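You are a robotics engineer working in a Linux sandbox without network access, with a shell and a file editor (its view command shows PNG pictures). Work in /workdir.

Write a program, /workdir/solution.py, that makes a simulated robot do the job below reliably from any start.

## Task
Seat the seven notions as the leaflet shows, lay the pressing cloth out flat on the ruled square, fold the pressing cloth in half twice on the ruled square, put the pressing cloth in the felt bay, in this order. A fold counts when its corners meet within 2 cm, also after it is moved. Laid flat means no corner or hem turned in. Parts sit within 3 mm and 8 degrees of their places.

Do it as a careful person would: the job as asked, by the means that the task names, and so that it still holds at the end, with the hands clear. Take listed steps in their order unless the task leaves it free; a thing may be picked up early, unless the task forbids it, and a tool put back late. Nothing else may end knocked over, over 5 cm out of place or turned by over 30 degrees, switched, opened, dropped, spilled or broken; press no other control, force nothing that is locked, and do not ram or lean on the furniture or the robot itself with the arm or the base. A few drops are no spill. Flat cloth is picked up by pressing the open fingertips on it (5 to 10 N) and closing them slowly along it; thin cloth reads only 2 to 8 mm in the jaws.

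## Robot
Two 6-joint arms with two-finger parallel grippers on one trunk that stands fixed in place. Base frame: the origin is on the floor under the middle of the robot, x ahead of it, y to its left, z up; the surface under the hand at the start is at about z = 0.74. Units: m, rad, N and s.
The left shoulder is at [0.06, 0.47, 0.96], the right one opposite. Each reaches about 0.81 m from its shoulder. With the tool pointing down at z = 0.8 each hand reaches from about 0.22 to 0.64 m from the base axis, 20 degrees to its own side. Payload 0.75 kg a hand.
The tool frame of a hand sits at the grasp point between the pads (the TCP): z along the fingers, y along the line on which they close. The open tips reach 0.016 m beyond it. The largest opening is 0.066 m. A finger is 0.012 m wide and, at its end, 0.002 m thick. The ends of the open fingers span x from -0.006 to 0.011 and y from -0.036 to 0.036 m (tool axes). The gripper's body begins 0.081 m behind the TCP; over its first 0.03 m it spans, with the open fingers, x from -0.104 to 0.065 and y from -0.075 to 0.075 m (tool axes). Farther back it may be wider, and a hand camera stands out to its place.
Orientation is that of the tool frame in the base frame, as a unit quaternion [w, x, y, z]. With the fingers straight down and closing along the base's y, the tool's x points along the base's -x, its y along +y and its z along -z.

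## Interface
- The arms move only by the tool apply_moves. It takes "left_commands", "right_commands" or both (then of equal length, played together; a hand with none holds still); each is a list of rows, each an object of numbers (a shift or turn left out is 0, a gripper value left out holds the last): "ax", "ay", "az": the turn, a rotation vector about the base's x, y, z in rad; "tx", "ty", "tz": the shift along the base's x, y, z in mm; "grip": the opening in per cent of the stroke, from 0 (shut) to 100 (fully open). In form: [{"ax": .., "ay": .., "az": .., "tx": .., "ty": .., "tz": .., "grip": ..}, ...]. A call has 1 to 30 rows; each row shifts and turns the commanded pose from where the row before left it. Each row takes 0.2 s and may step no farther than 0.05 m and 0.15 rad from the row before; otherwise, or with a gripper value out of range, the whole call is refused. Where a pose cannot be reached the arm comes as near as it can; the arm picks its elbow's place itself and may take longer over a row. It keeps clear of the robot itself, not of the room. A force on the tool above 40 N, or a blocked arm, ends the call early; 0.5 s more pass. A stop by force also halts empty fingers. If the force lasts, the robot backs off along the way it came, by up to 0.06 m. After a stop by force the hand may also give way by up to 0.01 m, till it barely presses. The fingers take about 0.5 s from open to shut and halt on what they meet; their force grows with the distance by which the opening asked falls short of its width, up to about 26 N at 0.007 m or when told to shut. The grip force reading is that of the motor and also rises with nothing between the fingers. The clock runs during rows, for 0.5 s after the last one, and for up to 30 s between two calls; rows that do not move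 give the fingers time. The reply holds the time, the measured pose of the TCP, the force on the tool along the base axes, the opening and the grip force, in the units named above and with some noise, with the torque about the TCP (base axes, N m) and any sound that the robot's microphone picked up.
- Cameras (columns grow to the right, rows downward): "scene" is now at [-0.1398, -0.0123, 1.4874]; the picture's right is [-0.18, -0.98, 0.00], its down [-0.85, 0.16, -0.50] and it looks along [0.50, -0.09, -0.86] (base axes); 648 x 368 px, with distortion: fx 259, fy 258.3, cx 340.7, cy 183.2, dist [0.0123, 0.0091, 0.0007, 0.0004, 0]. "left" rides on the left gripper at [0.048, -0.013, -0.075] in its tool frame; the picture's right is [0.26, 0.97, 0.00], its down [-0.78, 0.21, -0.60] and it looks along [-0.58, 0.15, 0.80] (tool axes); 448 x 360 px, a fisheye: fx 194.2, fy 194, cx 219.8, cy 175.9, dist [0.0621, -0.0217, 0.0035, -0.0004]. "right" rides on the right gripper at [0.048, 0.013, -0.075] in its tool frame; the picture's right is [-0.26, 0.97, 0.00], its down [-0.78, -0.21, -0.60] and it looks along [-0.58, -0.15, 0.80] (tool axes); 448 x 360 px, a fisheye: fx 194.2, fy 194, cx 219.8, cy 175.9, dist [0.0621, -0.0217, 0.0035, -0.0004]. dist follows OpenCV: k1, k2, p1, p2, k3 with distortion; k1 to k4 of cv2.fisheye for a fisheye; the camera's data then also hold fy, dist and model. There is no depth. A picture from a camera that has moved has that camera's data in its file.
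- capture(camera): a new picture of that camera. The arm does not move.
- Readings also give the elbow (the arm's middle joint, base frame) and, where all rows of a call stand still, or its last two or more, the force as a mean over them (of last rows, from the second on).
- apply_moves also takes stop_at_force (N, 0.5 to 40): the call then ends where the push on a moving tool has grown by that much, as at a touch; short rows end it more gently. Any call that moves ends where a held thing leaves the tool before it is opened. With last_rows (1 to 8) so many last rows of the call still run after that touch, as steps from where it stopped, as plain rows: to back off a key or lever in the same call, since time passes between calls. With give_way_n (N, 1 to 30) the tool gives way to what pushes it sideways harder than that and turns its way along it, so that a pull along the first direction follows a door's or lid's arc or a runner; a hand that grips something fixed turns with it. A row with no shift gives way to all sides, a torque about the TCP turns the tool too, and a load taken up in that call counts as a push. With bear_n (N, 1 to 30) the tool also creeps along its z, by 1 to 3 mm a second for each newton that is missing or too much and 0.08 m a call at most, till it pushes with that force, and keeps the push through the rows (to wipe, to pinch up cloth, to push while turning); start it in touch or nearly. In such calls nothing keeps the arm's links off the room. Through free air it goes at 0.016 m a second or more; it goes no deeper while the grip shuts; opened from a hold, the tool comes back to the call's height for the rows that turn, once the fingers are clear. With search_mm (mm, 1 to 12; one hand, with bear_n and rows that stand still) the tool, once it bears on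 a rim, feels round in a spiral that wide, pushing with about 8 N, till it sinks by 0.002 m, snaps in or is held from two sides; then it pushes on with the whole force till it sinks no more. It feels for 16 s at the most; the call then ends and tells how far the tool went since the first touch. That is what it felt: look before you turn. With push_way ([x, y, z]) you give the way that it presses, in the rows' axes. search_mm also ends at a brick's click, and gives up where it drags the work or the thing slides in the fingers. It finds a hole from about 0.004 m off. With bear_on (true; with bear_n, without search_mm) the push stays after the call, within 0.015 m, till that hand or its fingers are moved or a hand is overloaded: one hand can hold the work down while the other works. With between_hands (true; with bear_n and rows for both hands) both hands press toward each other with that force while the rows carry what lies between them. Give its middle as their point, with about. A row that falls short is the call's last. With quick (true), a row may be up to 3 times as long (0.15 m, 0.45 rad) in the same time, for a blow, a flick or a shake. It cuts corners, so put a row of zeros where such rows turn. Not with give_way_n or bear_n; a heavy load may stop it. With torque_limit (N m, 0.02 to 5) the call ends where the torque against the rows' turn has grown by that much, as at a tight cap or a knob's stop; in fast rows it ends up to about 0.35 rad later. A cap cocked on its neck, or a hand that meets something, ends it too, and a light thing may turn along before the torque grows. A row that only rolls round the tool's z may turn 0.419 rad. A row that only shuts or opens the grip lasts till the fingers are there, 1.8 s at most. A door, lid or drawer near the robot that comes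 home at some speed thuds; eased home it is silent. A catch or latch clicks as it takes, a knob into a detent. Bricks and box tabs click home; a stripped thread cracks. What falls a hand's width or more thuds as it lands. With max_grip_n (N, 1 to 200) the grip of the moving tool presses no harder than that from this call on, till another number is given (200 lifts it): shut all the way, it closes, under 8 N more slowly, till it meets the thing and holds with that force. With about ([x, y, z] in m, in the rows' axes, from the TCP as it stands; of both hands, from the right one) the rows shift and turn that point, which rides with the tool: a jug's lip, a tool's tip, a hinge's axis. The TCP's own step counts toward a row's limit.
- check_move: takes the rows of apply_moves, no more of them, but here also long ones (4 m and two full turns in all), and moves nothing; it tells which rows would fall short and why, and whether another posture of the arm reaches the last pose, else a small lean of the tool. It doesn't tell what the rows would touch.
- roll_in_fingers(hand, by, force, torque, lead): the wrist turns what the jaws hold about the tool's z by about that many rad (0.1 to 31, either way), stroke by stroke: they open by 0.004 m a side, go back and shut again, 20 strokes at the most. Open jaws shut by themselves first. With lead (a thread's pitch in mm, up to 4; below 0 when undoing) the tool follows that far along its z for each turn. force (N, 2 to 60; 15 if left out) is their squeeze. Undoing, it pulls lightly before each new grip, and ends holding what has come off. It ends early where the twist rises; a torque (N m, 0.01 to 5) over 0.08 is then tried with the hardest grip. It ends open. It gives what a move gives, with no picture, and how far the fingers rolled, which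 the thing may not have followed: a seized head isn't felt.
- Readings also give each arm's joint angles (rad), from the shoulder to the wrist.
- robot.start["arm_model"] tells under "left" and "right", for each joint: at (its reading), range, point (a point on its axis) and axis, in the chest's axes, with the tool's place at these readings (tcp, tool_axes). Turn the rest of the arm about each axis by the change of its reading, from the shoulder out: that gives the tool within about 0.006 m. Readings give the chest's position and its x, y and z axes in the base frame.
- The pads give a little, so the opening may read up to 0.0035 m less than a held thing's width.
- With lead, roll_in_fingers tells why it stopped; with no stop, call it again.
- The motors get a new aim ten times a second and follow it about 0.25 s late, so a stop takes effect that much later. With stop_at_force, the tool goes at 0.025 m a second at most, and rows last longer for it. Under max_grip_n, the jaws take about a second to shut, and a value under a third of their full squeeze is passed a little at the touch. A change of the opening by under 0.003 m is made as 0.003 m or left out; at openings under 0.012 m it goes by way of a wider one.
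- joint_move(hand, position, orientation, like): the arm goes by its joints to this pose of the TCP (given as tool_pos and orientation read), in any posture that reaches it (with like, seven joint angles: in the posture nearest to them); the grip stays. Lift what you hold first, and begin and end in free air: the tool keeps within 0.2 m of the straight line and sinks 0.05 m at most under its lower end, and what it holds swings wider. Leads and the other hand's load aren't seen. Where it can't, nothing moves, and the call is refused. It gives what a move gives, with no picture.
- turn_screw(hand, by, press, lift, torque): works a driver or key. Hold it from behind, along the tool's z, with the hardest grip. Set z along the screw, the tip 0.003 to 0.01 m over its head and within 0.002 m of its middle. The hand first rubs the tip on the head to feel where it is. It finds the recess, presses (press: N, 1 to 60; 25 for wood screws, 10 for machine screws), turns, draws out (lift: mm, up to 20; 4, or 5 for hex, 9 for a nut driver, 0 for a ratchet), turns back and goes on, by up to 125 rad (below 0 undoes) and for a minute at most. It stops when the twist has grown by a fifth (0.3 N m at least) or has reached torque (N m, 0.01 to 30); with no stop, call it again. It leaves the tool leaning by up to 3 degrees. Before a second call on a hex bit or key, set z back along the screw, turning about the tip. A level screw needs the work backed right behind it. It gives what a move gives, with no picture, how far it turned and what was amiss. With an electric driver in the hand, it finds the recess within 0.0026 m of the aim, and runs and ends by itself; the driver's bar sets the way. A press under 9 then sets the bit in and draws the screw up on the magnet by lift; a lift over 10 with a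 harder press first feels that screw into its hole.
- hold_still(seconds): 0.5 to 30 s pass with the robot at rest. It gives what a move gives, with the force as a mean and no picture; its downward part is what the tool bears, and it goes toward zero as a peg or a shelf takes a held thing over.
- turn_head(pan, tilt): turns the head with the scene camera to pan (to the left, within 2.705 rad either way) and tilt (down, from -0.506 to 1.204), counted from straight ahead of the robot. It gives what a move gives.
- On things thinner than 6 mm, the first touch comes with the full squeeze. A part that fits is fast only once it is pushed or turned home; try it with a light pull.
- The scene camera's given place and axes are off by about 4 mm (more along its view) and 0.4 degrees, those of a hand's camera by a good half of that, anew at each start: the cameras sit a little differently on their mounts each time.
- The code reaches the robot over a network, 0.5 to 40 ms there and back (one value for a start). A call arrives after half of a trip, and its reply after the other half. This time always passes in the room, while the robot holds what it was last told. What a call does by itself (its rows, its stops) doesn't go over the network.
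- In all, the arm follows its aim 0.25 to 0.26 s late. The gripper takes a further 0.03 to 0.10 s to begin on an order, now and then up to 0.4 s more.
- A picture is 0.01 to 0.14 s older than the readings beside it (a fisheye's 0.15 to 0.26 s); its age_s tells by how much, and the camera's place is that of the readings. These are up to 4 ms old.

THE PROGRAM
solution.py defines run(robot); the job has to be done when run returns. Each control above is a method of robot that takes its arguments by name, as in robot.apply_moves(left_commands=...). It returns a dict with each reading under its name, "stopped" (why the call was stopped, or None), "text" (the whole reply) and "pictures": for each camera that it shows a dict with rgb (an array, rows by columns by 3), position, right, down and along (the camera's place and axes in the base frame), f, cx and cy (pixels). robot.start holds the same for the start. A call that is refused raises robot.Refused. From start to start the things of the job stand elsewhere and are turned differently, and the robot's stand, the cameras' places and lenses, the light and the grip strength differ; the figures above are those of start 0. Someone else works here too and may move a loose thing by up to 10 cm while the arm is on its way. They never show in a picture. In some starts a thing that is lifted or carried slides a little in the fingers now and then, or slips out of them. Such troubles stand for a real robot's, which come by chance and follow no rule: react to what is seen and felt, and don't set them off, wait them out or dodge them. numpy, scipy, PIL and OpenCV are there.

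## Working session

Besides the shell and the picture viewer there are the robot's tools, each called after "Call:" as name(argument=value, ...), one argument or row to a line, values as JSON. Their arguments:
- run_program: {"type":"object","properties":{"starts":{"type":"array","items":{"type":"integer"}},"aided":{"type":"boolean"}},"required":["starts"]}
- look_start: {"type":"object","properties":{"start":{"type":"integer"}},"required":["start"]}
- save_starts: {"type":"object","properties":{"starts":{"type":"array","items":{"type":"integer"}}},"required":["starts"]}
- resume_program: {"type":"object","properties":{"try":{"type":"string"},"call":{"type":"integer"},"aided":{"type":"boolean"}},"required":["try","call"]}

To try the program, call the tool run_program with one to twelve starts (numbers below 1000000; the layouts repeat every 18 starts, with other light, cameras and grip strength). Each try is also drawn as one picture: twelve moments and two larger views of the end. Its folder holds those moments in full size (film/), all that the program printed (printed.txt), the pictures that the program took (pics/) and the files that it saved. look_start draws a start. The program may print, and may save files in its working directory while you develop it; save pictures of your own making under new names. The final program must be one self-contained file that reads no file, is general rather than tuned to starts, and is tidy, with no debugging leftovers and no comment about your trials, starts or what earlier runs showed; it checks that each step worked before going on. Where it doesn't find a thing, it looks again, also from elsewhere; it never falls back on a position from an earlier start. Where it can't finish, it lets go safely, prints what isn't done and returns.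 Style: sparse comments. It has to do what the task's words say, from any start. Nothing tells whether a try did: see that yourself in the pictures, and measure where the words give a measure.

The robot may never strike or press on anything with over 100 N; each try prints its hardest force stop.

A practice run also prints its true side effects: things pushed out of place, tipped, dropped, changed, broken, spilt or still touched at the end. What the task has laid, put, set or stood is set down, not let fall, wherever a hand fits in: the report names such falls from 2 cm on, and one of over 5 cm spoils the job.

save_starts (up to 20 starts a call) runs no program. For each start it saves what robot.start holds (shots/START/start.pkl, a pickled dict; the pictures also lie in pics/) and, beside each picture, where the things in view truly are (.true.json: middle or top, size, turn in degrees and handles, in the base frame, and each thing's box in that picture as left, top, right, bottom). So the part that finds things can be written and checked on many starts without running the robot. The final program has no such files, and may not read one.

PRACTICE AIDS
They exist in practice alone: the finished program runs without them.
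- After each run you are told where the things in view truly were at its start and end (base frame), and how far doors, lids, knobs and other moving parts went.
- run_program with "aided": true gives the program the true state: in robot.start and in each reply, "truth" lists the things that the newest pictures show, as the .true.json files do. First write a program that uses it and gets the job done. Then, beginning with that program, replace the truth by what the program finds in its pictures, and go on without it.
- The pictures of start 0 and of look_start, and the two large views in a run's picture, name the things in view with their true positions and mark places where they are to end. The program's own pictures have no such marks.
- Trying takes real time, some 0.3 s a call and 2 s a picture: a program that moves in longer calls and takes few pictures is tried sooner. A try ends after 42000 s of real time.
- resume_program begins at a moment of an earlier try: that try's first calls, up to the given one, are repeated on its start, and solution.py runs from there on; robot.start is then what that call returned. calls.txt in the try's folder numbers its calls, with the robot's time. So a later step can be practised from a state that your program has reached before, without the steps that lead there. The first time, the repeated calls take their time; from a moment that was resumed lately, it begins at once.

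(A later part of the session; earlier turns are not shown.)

```bash
cd /workdir && cat src/b_robot.py && cat x.sh devhook.py
```

```text
JOINTS = [0, 1, 3, 4, 5, 6]
PLAY = np.array([5.0, 10.0, 9.0, 1.0, 2.0, 2.0]) * 1e-3
STIFFNESS = np.array([60.0, 220.0, 250.0, 25.0, 25.0, 10.0])
# Joint zeros, sag of shoulder and elbow, tool offset, base offset and base yaw.
ARM_SPREAD = np.r_[np.radians([1.5, 1, 1, 4, 3, 3]), 0.01, 0.02, [0.001] * 3, [0.006] * 3, 0.006, 0.006, 0.002, 0.006]
DRAG = 0.45
PAD = np.array([0.003, 0.0, 0.0])
TIP = 0.016
OPENING = 0.066
REACH = 0.575
FINGER_OUTLINE = np.array([[-0.0115, 0.0356, -0.0141], [-0.0009, 0.0326, 0.0153],
                           [0.0089, 0.0329, 0.016], [0.0119, 0.0438, -0.0027]])
BODY = np.array([[[-0.04, -0.075, -0.12], [0.04, 0.075, -0.081]], [[-0.04, -0.04, -0.23], [0.062, 0.04, -0.065]],
                 [[-0.107, -0.035, -0.18], [0, 0.035, -0.095]]])
PLATFORM = Solid(flat_pose(0, 0, 0), [-0.5, -0.8, -0.2], [0.172, 0.8, 0.095])


def finger_points(width, side):
    back, across, outer = lattice(np.r_[0:0.04:0.004, 0.04:0.1:0.01], [0, 0.5, 1], [0, 0.5, 1]).T
    return np.c_[(0.006 + 0.15 * back) * across - (0.004 + 0.36 * back) * (1 - across),
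                 side * (width / 2 + outer * np.minimum(0.002 + 0.48 * back, 0.042)), TIP - back]


def hand_points(width):
    """Points on the fingers and on the gripper's body, in the frame of the pads."""
    body = [lattice(*(np.linspace(a, b, n) for a, b, n in zip(*box, (7, 7, 3)))) for box in BODY]
    return np.concatenate([finger_points(width, side) for side in (1, -1)] + body)


def hand_solids(pose):
    return [Solid(pose, *box) for box in BODY]


def clearance(pose, width, solids):
    points = pose(hand_points(width))
    return min(solid.gap(points) for solid in solids)


def tool_axes(yaw, lean=(0.0, 0.0)):
    """Fingers down with the camera looking toward yaw, then leaning so that they point along lean."""
    return turn([lean[1], -lean[0], 0.0]) @ turn(UP * yaw) @ DOWN


def yaw_and_lean(R):
    angle = np.arccos(np.clip(-R[2, 2], -1, 1))
    lean = unit(R[:2, 2]) * angle
    return bearing(-(turn([-lean[1], lean[0], 0.0]) @ R)[:, 0]), lean


class Arm:
    """An arm whose true pose is learnt from its camera; poses are those of the middle of its pads."""

    def __init__(self, name, start):
        model, chest = start["arm_model"][name], np.array(start["chest position"])
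        self.name, self.side = name, 1 if name == "left" else -1
        self.zero = np.array(model["at"])[JOINTS]
        self.limits = np.array(model["range"])[JOINTS]
        self.pivots = np.array(model["point"])[JOINTS] + chest
        self.axes = unit(np.array(model["axis"])[JOINTS])
        u, _, v = np.linalg.svd(np.array(model["tool_axes"]).T)
        self.rest = Pose(np.array(model["tcp"]) + chest, u @ v)
        self.shoulder = self.pivots[1]
        self.errors, self.doubt = np.zeros(len(ARM_SPREAD)), np.diag(ARM_SPREAD ** 2)
        self.mount_error = np.zeros(3)
        self.slack, self.strain = np.zeros(6), np.zeros(6)
        self.read(start)

    def read(self, reply):
        w, x, y, z = reply[self.name + "_orientation"]
        self.reading = Pose(reply[self.name + "_tool_pos"], Rotation.from_quat([x, y, z, w]).as_matrix())
        angles = np.array(reply[self.name + "_joint angles"])[JOINTS]
        self.q = self.solve(self.reading, angles, lambda q: self.nominal(q)[0])
        self.pose = self.true(self.q)
        self.width = reply[self.name + "_grip_width"]
        self.force = np.array(reply[self.name + "_force"])

    def nominal(self, q):
        R, t, axes, pivots = np.eye(3), np.zeros(3), [], []
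        for axis, pivot, angle in zip(self.axes, self.pivots, q - self.zero):
            axes.append(R @ axis)
            pivots.append(R @ pivot + t)
            R = R @ turn(axis * angle)
            t = pivots[-1] - R @ pivot
        pose = Pose(t, R) * self.rest
        return pose, np.vstack([np.cross(axes, pose.p - np.array(pivots)).T, np.array(axes).T])

    def true(self, q, errors=None):
        e = self.errors if errors is None else errors
        bent = q + e[:6]
        bent[1:3] += e[6:8] * self.nominal(q)[1][2, 1:3]
        return Pose(e[14:17], turn(UP * e[17])) * self.nominal(bent)[0] * Pose(e[8:11] + PAD, turn(e[11:14]))

    def solve(self, goal, q, forward=None):
        forward = forward or self.true
        for _ in range(12):
            miss = forward(q).twist_to(goal)
            if length(miss) < 2e-5:
                break
            J = self.nominal(q)[1]
            q = q + np.clip(np.linalg.solve(J.T @ J + 1e-5 * np.eye(6), J.T @ miss), -0.4, 0.4)
        return q

    def learn(self, twist, info):
        slope = np.stack([self.pose.twist_to(self.true(self.q, self.errors + 1e-5 * e)) / 1e-5
                          for e in np.eye(len(self.errors))], 1)
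        info = info @ np.linalg.inv(np.eye(6) + np.diag([0.0005 ** 2] * 3 + [0.002 ** 2] * 3) @ info)
        self.doubt = np.linalg.inv(np.linalg.inv(self.doubt) + slope.T @ info @ slope)
        self.errors = self.errors + self.doubt @ slope.T @ info @ twist
        self.doubt += np.diag((ARM_SPREAD / 50) ** 2)
        self.pose = self.true(self.q)

    def outward(self, p):
        return bearing(np.asarray(p)[:2] - self.shoulder[:2])

    def lean_to_reach(self, p, limit=REACH):
        """The least outward lean with which the pads get to p."""
        way = heading(self.outward(p))
        for angle in np.radians(np.arange(0, 90, 1.0)):
            if length(p - 0.2 * (way * np.sin(angle) - UP * np.cos(angle)) - self.shoulder) < limit:
                break
        return way[:2] * angle

    def over(self, p, yaw=None):
        p = np.array(p, float)
        return Pose(p, tool_axes(self.outward(p) if yaw is None else yaw, self.lean_to_reach(p)))

    def reaches(self, pose, limit=REACH + 0.008):
        return length(pose([0, 0, -0.2]) - self.shoulder) < limit

    def between(self, a, b, part):
        (yaw_a, lean_a), (yaw_b, lean_b) = yaw_and_lean(a.R), yaw_and_lean(b.R)
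        yaw_a, yaw_b = (self.outward(p) + wrap(yaw - self.outward(p)) for p, yaw in ((a.p, yaw_a), (b.p, yaw_b)))
        return Pose(a.p + (b.p - a.p) * part, tool_axes(yaw_a + (yaw_b - yaw_a) * part, lean_a + (lean_b - lean_a) * part))

    def rows(self, poses, loads):
        """Rows through these poses that press down with these loads and allow for friction in the joints and below."""
        rows, q, slack = [], self.q, self.slack
        last = self.nominal(q + slack + self.strain)[0]
        for pose, before, load in zip(poses, poses[:1] + poses, loads):
            ahead = self.solve(pose, q)
            slack = np.clip(slack + np.clip(8 * (ahead - q), -1.2 * PLAY, 1.2 * PLAY), -PLAY, PLAY)
            J = self.nominal(ahead)[1][:3]
            way = (pose.p - before.p) * [1, 1, 0]
            self.strain = load * (DRAG * way / max(length(way), 0.002) - UP) @ J / STIFFNESS
            q, command = ahead, self.nominal(ahead + slack + self.strain)[0]
            step = last.twist_to(command)
            step /= max(1, length(step[:3]) / 0.049, length(step[3:]) / 0.148)
            last = last.nudged(step)
            rows.append(dict(zip(("tx", "ty", "tz", "ax", "ay", "az"), map(float, step * [1e3, 1e3, 1e3, 1, 1, 1]))))
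        return rows, q + slack


class Rig:
    def __init__(self, robot):
        self.robot = robot
        self.left, self.right = self.arms = [Arm(name, robot.start) for name in ("left", "right")]
        self.scene_fix = Pose(np.zeros(3), np.eye(3))
        self.gains = {camera: np.ones(3) for camera in ("scene", "left", "right")}
        self.mat = self.tray = None
        self.fixtures = []
        self.cloth_y, self.free = 0.0, (-1, 1)
        self.folded_side = None

    def take(self, reply):
        for arm in self.arms:
            arm.read(reply)
            if reply["stopped"]:
                arm.slack, arm.strain = np.zeros(6), np.zeros(6)
        self.reply = reply
        return not reply["stopped"] and "out of reach" not in reply["text"]

    def play(self, paths, grips=None, loads=0.0, **options):
        """Runs one pose a row for each arm; False if the call stopped or fell short.

        Cloth that shifts between moving fingers stops a call as if it had been lost, so the rows then go on.
        """
        first, count = 0, len(next(iter(paths.values())))
        while first < count:
            commands, aims = {}, {}
            for arm, poses in paths.items():
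                rows, aims[arm] = arm.rows(poses[first:first + 30], np.broadcast_to(loads, count)[first:])
                if grips and arm in grips:
                    for row, width in zip(rows, np.broadcast_to(grips[arm], count)[first:]):
                        row["grip"] = float(np.clip(100 * width / OPENING, 0, 100))
                commands[arm.name + "_commands"] = rows
            done = self.take(self.robot.apply_moves(**commands, **options))
            for arm, aim in aims.items():
                arm.slack, arm.strain = np.clip(aim - arm.q, -PLAY, PLAY) * done, arm.strain * done
            shifted = grips and re.search(r"row (\d+).*held thing left", self.reply["stopped"] or "")
            if not (done or shifted):
                if "other arm" in self.reply["text"]:
                    self.part()
                return False
            first += 30 if done else int(shifted[1])
        return True

    def part(self):
        """Frees hands that are in each other's way."""
        x, y, _ = 8 * unit(at_height(self.left.pose([0, 0, -0.12]) - self.right.pose([0, 0, -0.12]), 0))
        self.take(self.robot.apply_moves(**{arm.name + "_commands": [{"tx": float(arm.side * x), "ty": float(arm.side * y), "tz": 2.0}] * 3
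                                            for arm in self.arms}))

    def move(self, routes, step=0.03, grips=None, **options):
        """Takes the arms together along lists of waypoints, easing in and out."""
        routes = {arm: [arm.pose] + (route if isinstance(route, list) else [route]) for arm, route in routes.items()}
        legs = []
        for i in range(len(next(iter(routes.values()))) - 1):
            size = 1e-4
            for arm, route in routes.items():
                swing = 4 * length(route[i].twist_to(arm.between(route[i], route[i + 1], 0.25))[3:])
                size = max(size, length(route[i + 1].p - route[i].p) / step, swing / min(0.11, 8 * step))
            legs.append(size)
        marks = np.r_[0, np.cumsum(legs)]
        speeds = np.ones(int(np.ceil(marks[-1])))
        if marks[-1] * step > 0.012 and step > 0.006:
            speeds = np.r_[0.4, speeds, 0.5, 0.2, 0.05]
        places = np.interp(np.cumsum(speeds) / speeds.sum() * marks[-1], marks, np.arange(len(marks)))
        paths = {arm: [arm.between(route[i], route[i + 1], t - i) for t in places for i in [min(int(t), len(legs) - 1)]]
                 for arm, route in routes.items()}
        return self.play(paths, grips, **options)

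    def settle(self, goals, within=0.0015, tries=4):
        for _ in range(tries):
            misses = {arm: arm.pose.twist_to(goal) for arm, goal in goals.items()}
            off = {arm: goals[arm] for arm, miss in misses.items() if length(miss[:3]) > within or length(miss[3:]) > 0.015}
            if not off:
                return True
            if not self.move(off, step=0.01):
                return False
        return False

    def go(self, arm, route, step=0.03, width=None, within=0.004):
        route = route if isinstance(route, list) else [route]
        done = self.move({arm: route}, step, None if width is None else {arm: width})
        if done:
            self.settle({arm: route[-1]}, within)
        return done

    def grip(self, widths, rows=1, **options):
        """Takes the fingers to these openings, evenly over the rows."""
        commands = {arm.name + "_commands": [{"grip": float(np.clip(100 * w / OPENING, 0, 100))}
                                             for w in np.linspace(arm.width, width, rows + 1)[1:]]
                    for arm, width in widths.items()}
        return self.take(self.robot.apply_moves(**commands, **options))

    def let_go(self, arms, width, rows=3):
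        for _ in range(3):
            self.grip({arm: width for arm in arms}, rows)
            if all(arm.width > width - 0.004 for arm in arms):
                return

    def pause(self, seconds=0.5):
        self.take(self.robot.hold_still(seconds=seconds))

    def look(self, arm):
        self.pause()
        view = View(self.robot.capture(camera=arm.name)["pictures"][arm.name], self.gains[arm.name])
        view.mount = (arm.reading.inverse() * view.pose).shifted(-PAD - arm.mount_error)
        view.opening = arm.width
        return view.placed(arm.pose * view.mount)

    def scene(self):
        view = View(self.robot.capture(camera="scene")["pictures"]["scene"], self.gains["scene"])
        return view.placed(self.scene_fix * view.pose)

    def park(self, *arms):
        routes = {}
        for arm in arms:
            rest = arm.over([0.33, arm.side * 0.5, 1.02], 0.0)
            if length(rest.p - arm.pose.p) > 0.03:
                routes[arm] = [arm.pose.shifted(UP * np.clip(0.9 - arm.pose.p[2], 0, 0.2)), rest]
        if routes:
            self.move(routes, step=0.035)

    def make_way(self, arm):
        self.park(*(other for other in self.arms if other is not arm))


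def tip_of(arm):
    return arm.pose([0, 0, TIP])


def fingers_offset(view):
    """How far the open fingers lie from where the camera's given mount puts them."""
    curves = []
    for side in (1, -1):
        corners = FINGER_OUTLINE * [1, side, 1] - PAD
        for a, b, count in zip(corners, corners[1:], (14, 6, 14)):
            ends = [a + (b - a) * 0.15, b - (b - a) * 0.15]
            curves.append(segment(*ends[::-side], count))
    points, along = joined(curves)
    view, grey = view.placed(view.mount), view.rgb.mean(-1) / 255
    fit = Fit(lambda x: (view.project(points + x), view.project(points + x + 1e-4 * along)),
              lambda uv: rise(sample(grey, uv)), [0.003] * 3, [12, 8, 4, 2], least=0.08)
    return fit.x if fit.good.mean() > 0.7 else None
#!/bin/bash
cd /workdir; cat common.py $1 > e.py; python3 build.py e.py $2
import pickle, traceback, time
np.set_printoptions(precision=4,suppress=True,linewidth=170)
LOG=[]; RIG=None
_init=Rig.__init__
def _spy_init(s,r):
    global RIG
    _init(s,r); RIG=s
Rig.__init__=_spy_init
class Spy:
    def __init__(s,r): s.r=r; s.start=r.start; s.Refused=r.Refused; s.n=0; s.truth={}; s.note(r.start); s.clock=0
    def note(s,rep):
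        for t in rep.get('truth',None) or []: s.truth[t['name']]=t
    def __getattr__(s,k):
        f=getattr(s.r,k)
        def g(**kw):
            rep=f(**kw); s.n+=1; s.note(rep); s.clock=rep.get('clock',s.clock)
            if k!='check_move' and (rep['stopped'] or 'out of reach' in rep['text']):
                print('   [call',s.n,'stop]',rep['stopped'],[l[:150] for l in rep['text'].split('\n') if 'out of reach' in l])
            if 'sound' in rep['text'] or 'heard' in rep['text']: print('   [call',s.n,']',[l[:150] for l in rep['text'].split('\n') if 'sound' in l or 'heard' in l])
            return rep
        return g
def keep(tag,view,**extra):
    v=copy.copy(view); d=dict(tag=tag,scale=0.85,mat=None if RIG is None or RIG.mat is None else (RIG.mat.p,RIG.mat.R),call=SPY.n,jpg=cv2.imencode('.png',np.clip(v.rgb*0.85,0,255).round().astype(np.uint8))[1].tobytes(),p=v.pose.p,R=v.pose.R,focal=v.focal,centre=v.centre,dist=v.dist,fisheye=v.fisheye,truth=copy.deepcopy(SPY.truth),**extra)
    if hasattr(v,'mount'): d['mount']=(v.mount.p,v.mount.R); d['opening']=v.opening
    LOG.append(d)
def state(rig):
    return dict(clock=SPY.clock,room=(float(rig.cloth_y),tuple(map(float,rig.free))),tray=rig.tray and (rig.tray.p.tolist(),rig.tray.R.tolist()),mat=(rig.mat.p.tolist(),rig.mat.R.tolist()),fix=(rig.scene_fix.p.tolist(),rig.scene_fix.R.tolist()),gains={k:v.tolist() for k,v in rig.gains.items()},arms=[(a.errors.tolist(),a.doubt.tolist(),a.mount_error.tolist()) for a in rig.arms])
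def restore(rig,s):
    rig.mat=Pose(*s['mat']); rig.scene_fix=Pose(*s['fix']); rig.gains.update({k:np.array(v) for k,v in s.get('gains',{}).items()})
    for a,(e,d,m) in zip(rig.arms,s['arms']): a.errors=np.array(e); a.doubt=np.array(d); a.mount_error=np.array(m); a.pose=a.true(a.q)
    global NOTIONS
    NOTIONS=[]
    if s.get('tray'):
        rig.tray=Pose(*s['tray']); NOTIONS=the_notions()
        for n in NOTIONS: n.seated=True; n.pose=rig.tray*Pose(n.seat,np.eye(3))
        if 'room' in s: rig.cloth_y,rig.free=s['room']; rig.fixtures=tray_solids(rig.tray,NOTIONS)+[Solid(rig.mat,[-0.22,rig.free[1]+0.008,0],[0.05,0.5,0.013])]
        else: make_room(rig,NOTIONS)
STATES={}
def mark(rig,tag):
    STATES[SPY.n]=state(rig); print('== call',SPY.n,'t',SPY.clock,tag)
BRIEF=[]
def devrun(robot,body):
    global SPY
    import io, contextlib
    SPY=Spy(robot); out=io.StringIO()
    with contextlib.redirect_stdout(out):
        try: body(SPY)
        except Failed as e: print(traceback.format_exc()[-1500:]); BRIEF.append('FAILED '+str(e))
        except Exception: print(traceback.format_exc()[-2500:]); BRIEF.append(traceback.format_exc()[-700:])
    pickle.dump((LOG,STATES),open('log.pkl','wb')); open('log.txt','w').write(out.getvalue())
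    print('\n'.join(BRIEF) if BRIEF else out.getvalue())
```

```bash
cd /workdir && cp -r src bak_src_202 && python3 - <<'E'
s=open('src/h_fold.py').read()
a=s.index('def draw_taut'); b=s.index('def slide_folded')
new='''def draw_taut(rig, cloth):
    """Holds the folded cloth at its closed corner, strokes the layers toward the loose one and presses that down."""
    def at(arm, p, z=0.004):
        R = tool_axes(0.0, [0.15, -0.55 * arm.side])
        return Pose(at_height(p, TABLE + z) - R @ [0, 0, TIP], R)

    def stroke(distances, z, loads):
        return rig.play({rig.right: [at(rig.right, loose - d * way, z) for d in distances]}, loads=loads)

    closed, loose = (corner.p for corner in cloth.sheet()[::2])
    way = unit(loose - closed)
    starts = {rig.left: at(rig.left, closed + 0.03 * way), rig.right: at(rig.right, loose - 0.06 * way)}
    hover(rig, starts, 0.0)
    if (all(press(rig, {arm: starts[arm]}, {arm: 0.0}, load) for arm, load in zip(rig.arms, (7.0, 2.0)))
            and stroke(np.arange(0.056, 0.034, -0.004), 0.004, 2.0) and stroke(np.arange(0.034, 0.004, -0.003), 0.007, 0.0)):
        stroke([0.004] * 4, 0.004, [1.0, 3.0, 4.0, 4.0])
    lift(rig, *rig.arms)


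'''
open('src/h_fold.py','w').write(s[:a]+new+s[b:])
E
./p.sh e70.py '' 'Q=dict(rounds=4,brief=1,taut=1)' && echo ok; cat common.py; cat lg.sh
```

```text
ok
BRIEF2=[]
import sys
_scene=Rig.scene; _lom=look_on_mat
def _tag(): 
    f=sys._getframe(2)
    f=f.f_back if f.f_code.co_name=='close_map' else f
    return f.f_code.co_name+'<'+f.f_back.f_code.co_name
def _s(rig):
    v=_scene(rig); keep('scene '+_tag(),v); return v
Rig.scene=_s
def look_on_mat(rig,arm):
    v=_lom(rig,arm); keep(arm.name[0].upper()+' '+_tag(),v,sure=v.sure); return v
def DEV(tag,cams=''):
    keep(tag,_scene(RIG)); t=SPY.truth.get('pressing cloth')
    for a in RIG.arms:
        if a.name[0] in cams: keep(a.name[0].upper()+' '+tag,RIG.look(a))
    if t: print(SPY.n,tag,(1e3*(np.array(t['own_corners'])-SPY.truth['ruled square']['top'])).round().astype(int).tolist(),t['lies_open'],t['top_z'],[a.width for a in RIG.arms])
def resume(robot):
    rig=Rig(robot); k=min(STATES_AT,key=lambda c:abs(c-robot.start['clock'])); restore(rig,STATES_AT[k]); print('state at',k,robot.start['clock']); BRIEF2.append(f"dt {robot.start['clock']-k:.1f}"); _scene(rig)
    return rig,rig.left,rig.right
def begin(robot):
    rig=Rig(robot); L,R=rig.arms
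    rig.park(L,R); calibrate_scene(rig); calibrate_arm(rig,R); rig.park(R); calibrate_arm(rig,L); mark(rig,'calibrated')
    return rig,L,R
real_run=run
def run(robot): devrun(robot,body)
_pinch=pinch; PICS=False
def pinch(rig,poses,*a,**k):
    r=_pinch(rig,poses,*a,**k)
    for arm,pose in poses.items():
        y,l=yaw_and_lean(pose.R)
        print(SPY.n,'pinch',arm.name,(1e3*rig.mat.local(pose([0,0,TIP]))).round(),'yaw',round(np.degrees(y)),'lean',round(np.degrees(length(l))),'drift',(1e3*(arm.pose.p-pose.p)).round(),'w',arm.width,r)
        if PICS: keep(arm.name[0].upper()+' pinched',rig.look(arm))
    return r
def tip_pose(arm,p,yaw=None,margin=0.0):
    lean=arm.lean_to_reach(p+UP*TIP,REACH-margin)
    R=tool_axes(arm.outward(p) if yaw is None else yaw,lean)
    return Pose(p-R@[0.001,0,TIP]+UP*0.005*np.sin(length(lean)),R)
def put(rig,arm,pose,load,width=0.0):
    rig.move({arm:[arm.pose.shifted(UP*np.clip(0.82-arm.pose.p[2],0,1)),pose.shifted(UP*0.06),pose.shifted(UP*0.025)]},0.03,{arm:width})
    rig.settle({arm:pose.shifted(UP*0.025)},0.002,3)
    rig.play({arm:[pose.shifted(UP*z) for z in (0.018,0.01,0.004,0.001,0,0)]},loads=np.array([0,0,0,0,0.5,1])*load)
def closeup(rig,arm,p,tag):
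    pose=arm.over(at_height(p,0.82)-0.02*heading(arm.outward(p)))
    rig.go(arm,[arm.pose.shifted(UP*np.clip(0.82-arm.pose.p[2],0,1)),pose],width=OPENING,within=0.01); v=look_on_mat(rig,arm); LOG[-1]['tag']=tag; LOG[-1]['spot']=p
    t=SPY.truth['pressing cloth']; C=(1e3*(np.array(t['own_corners'])-SPY.truth['ruled square']['top'])).round().astype(int)
    print(SPY.n,tag,C[np.argmin(length(C-1e3*rig.mat.local(p)))].tolist(),t['lies_open'])
def wipe(rig,arm,a,b,load,width=0.0,yaw=None):
    put(rig,arm,tip_pose(arm,a,yaw),load,width)
    n=int(length(b-a)/0.006)
    ok=rig.play({arm:[tip_pose(arm,p,yaw) for p in np.linspace(a,b,n)]},loads=load)
    rig.move({arm:arm.pose.shifted(UP*0.05)},0.02)
def flick(rig,arm,a,out,yaw,load=4):
    put(rig,arm,tip_pose(arm,a,yaw),load,0.014)
    w=np.linspace(0.014,0.066,12)
    rig.play({arm:[tip_pose(arm,a+out*(x-0.014)/2,yaw) for x in w]},{arm:w},loads=load)
    rig.move({arm:arm.pose.shifted(UP*0.05)},0.02)
def own(rig,i=None):
    C=np.array(SPY.truth['pressing cloth']['own_corners'])-SPY.truth['ruled square']['top']+rig.mat.p
    return C if i is None else C[i]
def sides(rig):
    C=own(rig); return (1e3*length((C-np.roll(C,-1,0))[:,:2])).round().tolist()
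WATCH=set()
def watch(name,cams=''):
    f=globals()[name]
    def g(*a,**k):
        r=f(*a,**k); DEV('mid '+name,cams)
        print('      tips',[(1e3*RIG.mat.local(tip_of(x))).round().astype(int).tolist() for x in RIG.arms]); return r
    globals()[name]=g
def loud_tips():
    def t(s,c,w):
        r=_tip(s,c,w)
        if s.view.fisheye: print('   tip',None if r is None else (1e3*s.mat.local(r)[:2]).round().tolist(),s.view.sure)
        return r
    ClothMap.tip=t
def gaps(rig):
    C=own(rig); print('gaps',{f'{i}{j}':(round(1e3*length((C[i]-C[j])[:2])),round(1e3*length(C[i]-C[j]))) for i,j in itertools.combinations(range(4),2) if length(C[i]-C[j])<0.12})
def mm(p): return (1e3*RIG.mat.local(p)).round().astype(int).tolist()
def loud_loads():
    f=Rig.play
    def g(s,paths,grips=None,loads=0.0,**k):
        r=f(s,paths,grips,loads,**k)
        if np.any(loads):
            print('   load',[(a.name[0],mm(P[0]([0,0,TIP])),mm(P[-1]([0,0,TIP])),(1e3*(tip_of(a)-P[-1]([0,0,TIP]))).round(1).tolist(),a.force.tolist()) for a,P in paths.items()])
        return r
    Rig.play=g
def watchm(cls,name,cams=''):
    f=getattr(cls,name)
    def g(*a,**k):
        r=f(*a,**k); DEV('mid '+name,cams)
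        print('      tips',[mm(tip_of(x)) for x in RIG.arms],r); return r
    setattr(cls,name,g)
_sq=ClothMap.square_corner
def loud_square():
    def t(s,*a):
        r=_sq(s,*a)
        if s.view.fisheye: print('   square',mm(a[0].p)[:2],None if r is None else (mm(r.p)[:2],mm(r.tip)[:2]),s.view.sure)
        return r
    ClothMap.square_corner=t
def loud_crease(rig,c,tag):
    print('  ',tag,[mm(p)[:2] for p in c.ends.values()],[(int(np.degrees(yaw_and_lean(p.R)[0])),int(np.degrees(length(yaw_and_lean(p.R)[1])))) for p in c.poses.values()])
    hover(rig,c.poses); [look_on_mat(rig,a) for a in rig.arms]
    c.take(); DEV('shut'); c.hang(); DEV('hanging'); keep('held',rig.look(rig.right)); c.lay(); rig.park(*rig.arms); DEV('laid'); gaps(rig); mark(rig,tag)
def brief(tag):
    v=_scene(RIG); keep(tag,v); C=(1e3*(np.array(SPY.truth['pressing cloth']['own_corners'])-SPY.truth['ruled square']['top'])).round().astype(int)
    print(SPY.n,tag,C.tolist(),'top z',round(1e3*(SPY.truth['pressing cloth']['top_z']-TABLE)),[round(1e3*a.width,1) for a in RIG.arms])
def side_look(rig,p,tag='held side'):
    R=rig.right; Rr=tool_axes(np.pi/2,[0,0.55]); pose=Pose(at_height(p,TABLE+0.02)-[0,0.03,0]-Rr@[0,0,TIP],Rr)
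    rig.go(R,[R.pose.shifted(UP*np.clip(0.84-R.pose.p[2],0,1)),pose.shifted(UP*0.06),pose],width=OPENING,within=0.01); keep(tag,rig.look(R))
def tell(tag,sort=False):
    T=(1e3*RIG.mat.local(own(RIG))).round().astype(int); g=[int(length(a-b)) for a,b in itertools.combinations(T,2) if length(a-b)<110]
    BRIEF.append(f"{SPY.n} {tag} {str(T.tolist()).replace(' ','')} top {round(1e3*(SPY.truth['pressing cloth']['top_z']-TABLE))} w {[round(1e3*a.width,1) for a in RIG.arms]} gap {g if len(g)<3 else max(g)}")
def reset_strip(rig,home,ahead):
    L,R=rig.arms; left=np.cross(UP,ahead)
    for _ in range(2):
        T=own(rig); far,near=T[:2],T[2:]
        if far[0]@ahead<near[0]@ahead: far,near=near,far
        if min(length(T[0]-T[3]),length(T[1]-T[2]))>0.294: return
        f=far[np.argmin(far@ahead)]; n=near[np.argmax(near@ahead)]
        paths={}
        for arm,p,s in ((R,f,1),(L,n,-1)):
            off=-s*0.025*ahead+0.03*left
            paths[arm]=[fingertip(arm,at_height(q,TABLE)) for q in np.linspace(p+off,home+s*0.156*ahead+off,10)]
        hover(rig,{a:p[0] for a,p in paths.items()},0.0); draw_along(rig,paths)
#!/bin/bash
# lg.sh RUN START FROM-REGEX LINES
awk "/$3/{p=1} p" /workdir/runs/$1_start$2/log.txt | grep -v "not (\|release_cloth\|put_down" | head -${4:-40} | sed 's/, /,/g; s/  */ /g; s/the force on the tool changed.*/force/; s/array//; s/== call//' | cut -c1-${5:-170}
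```

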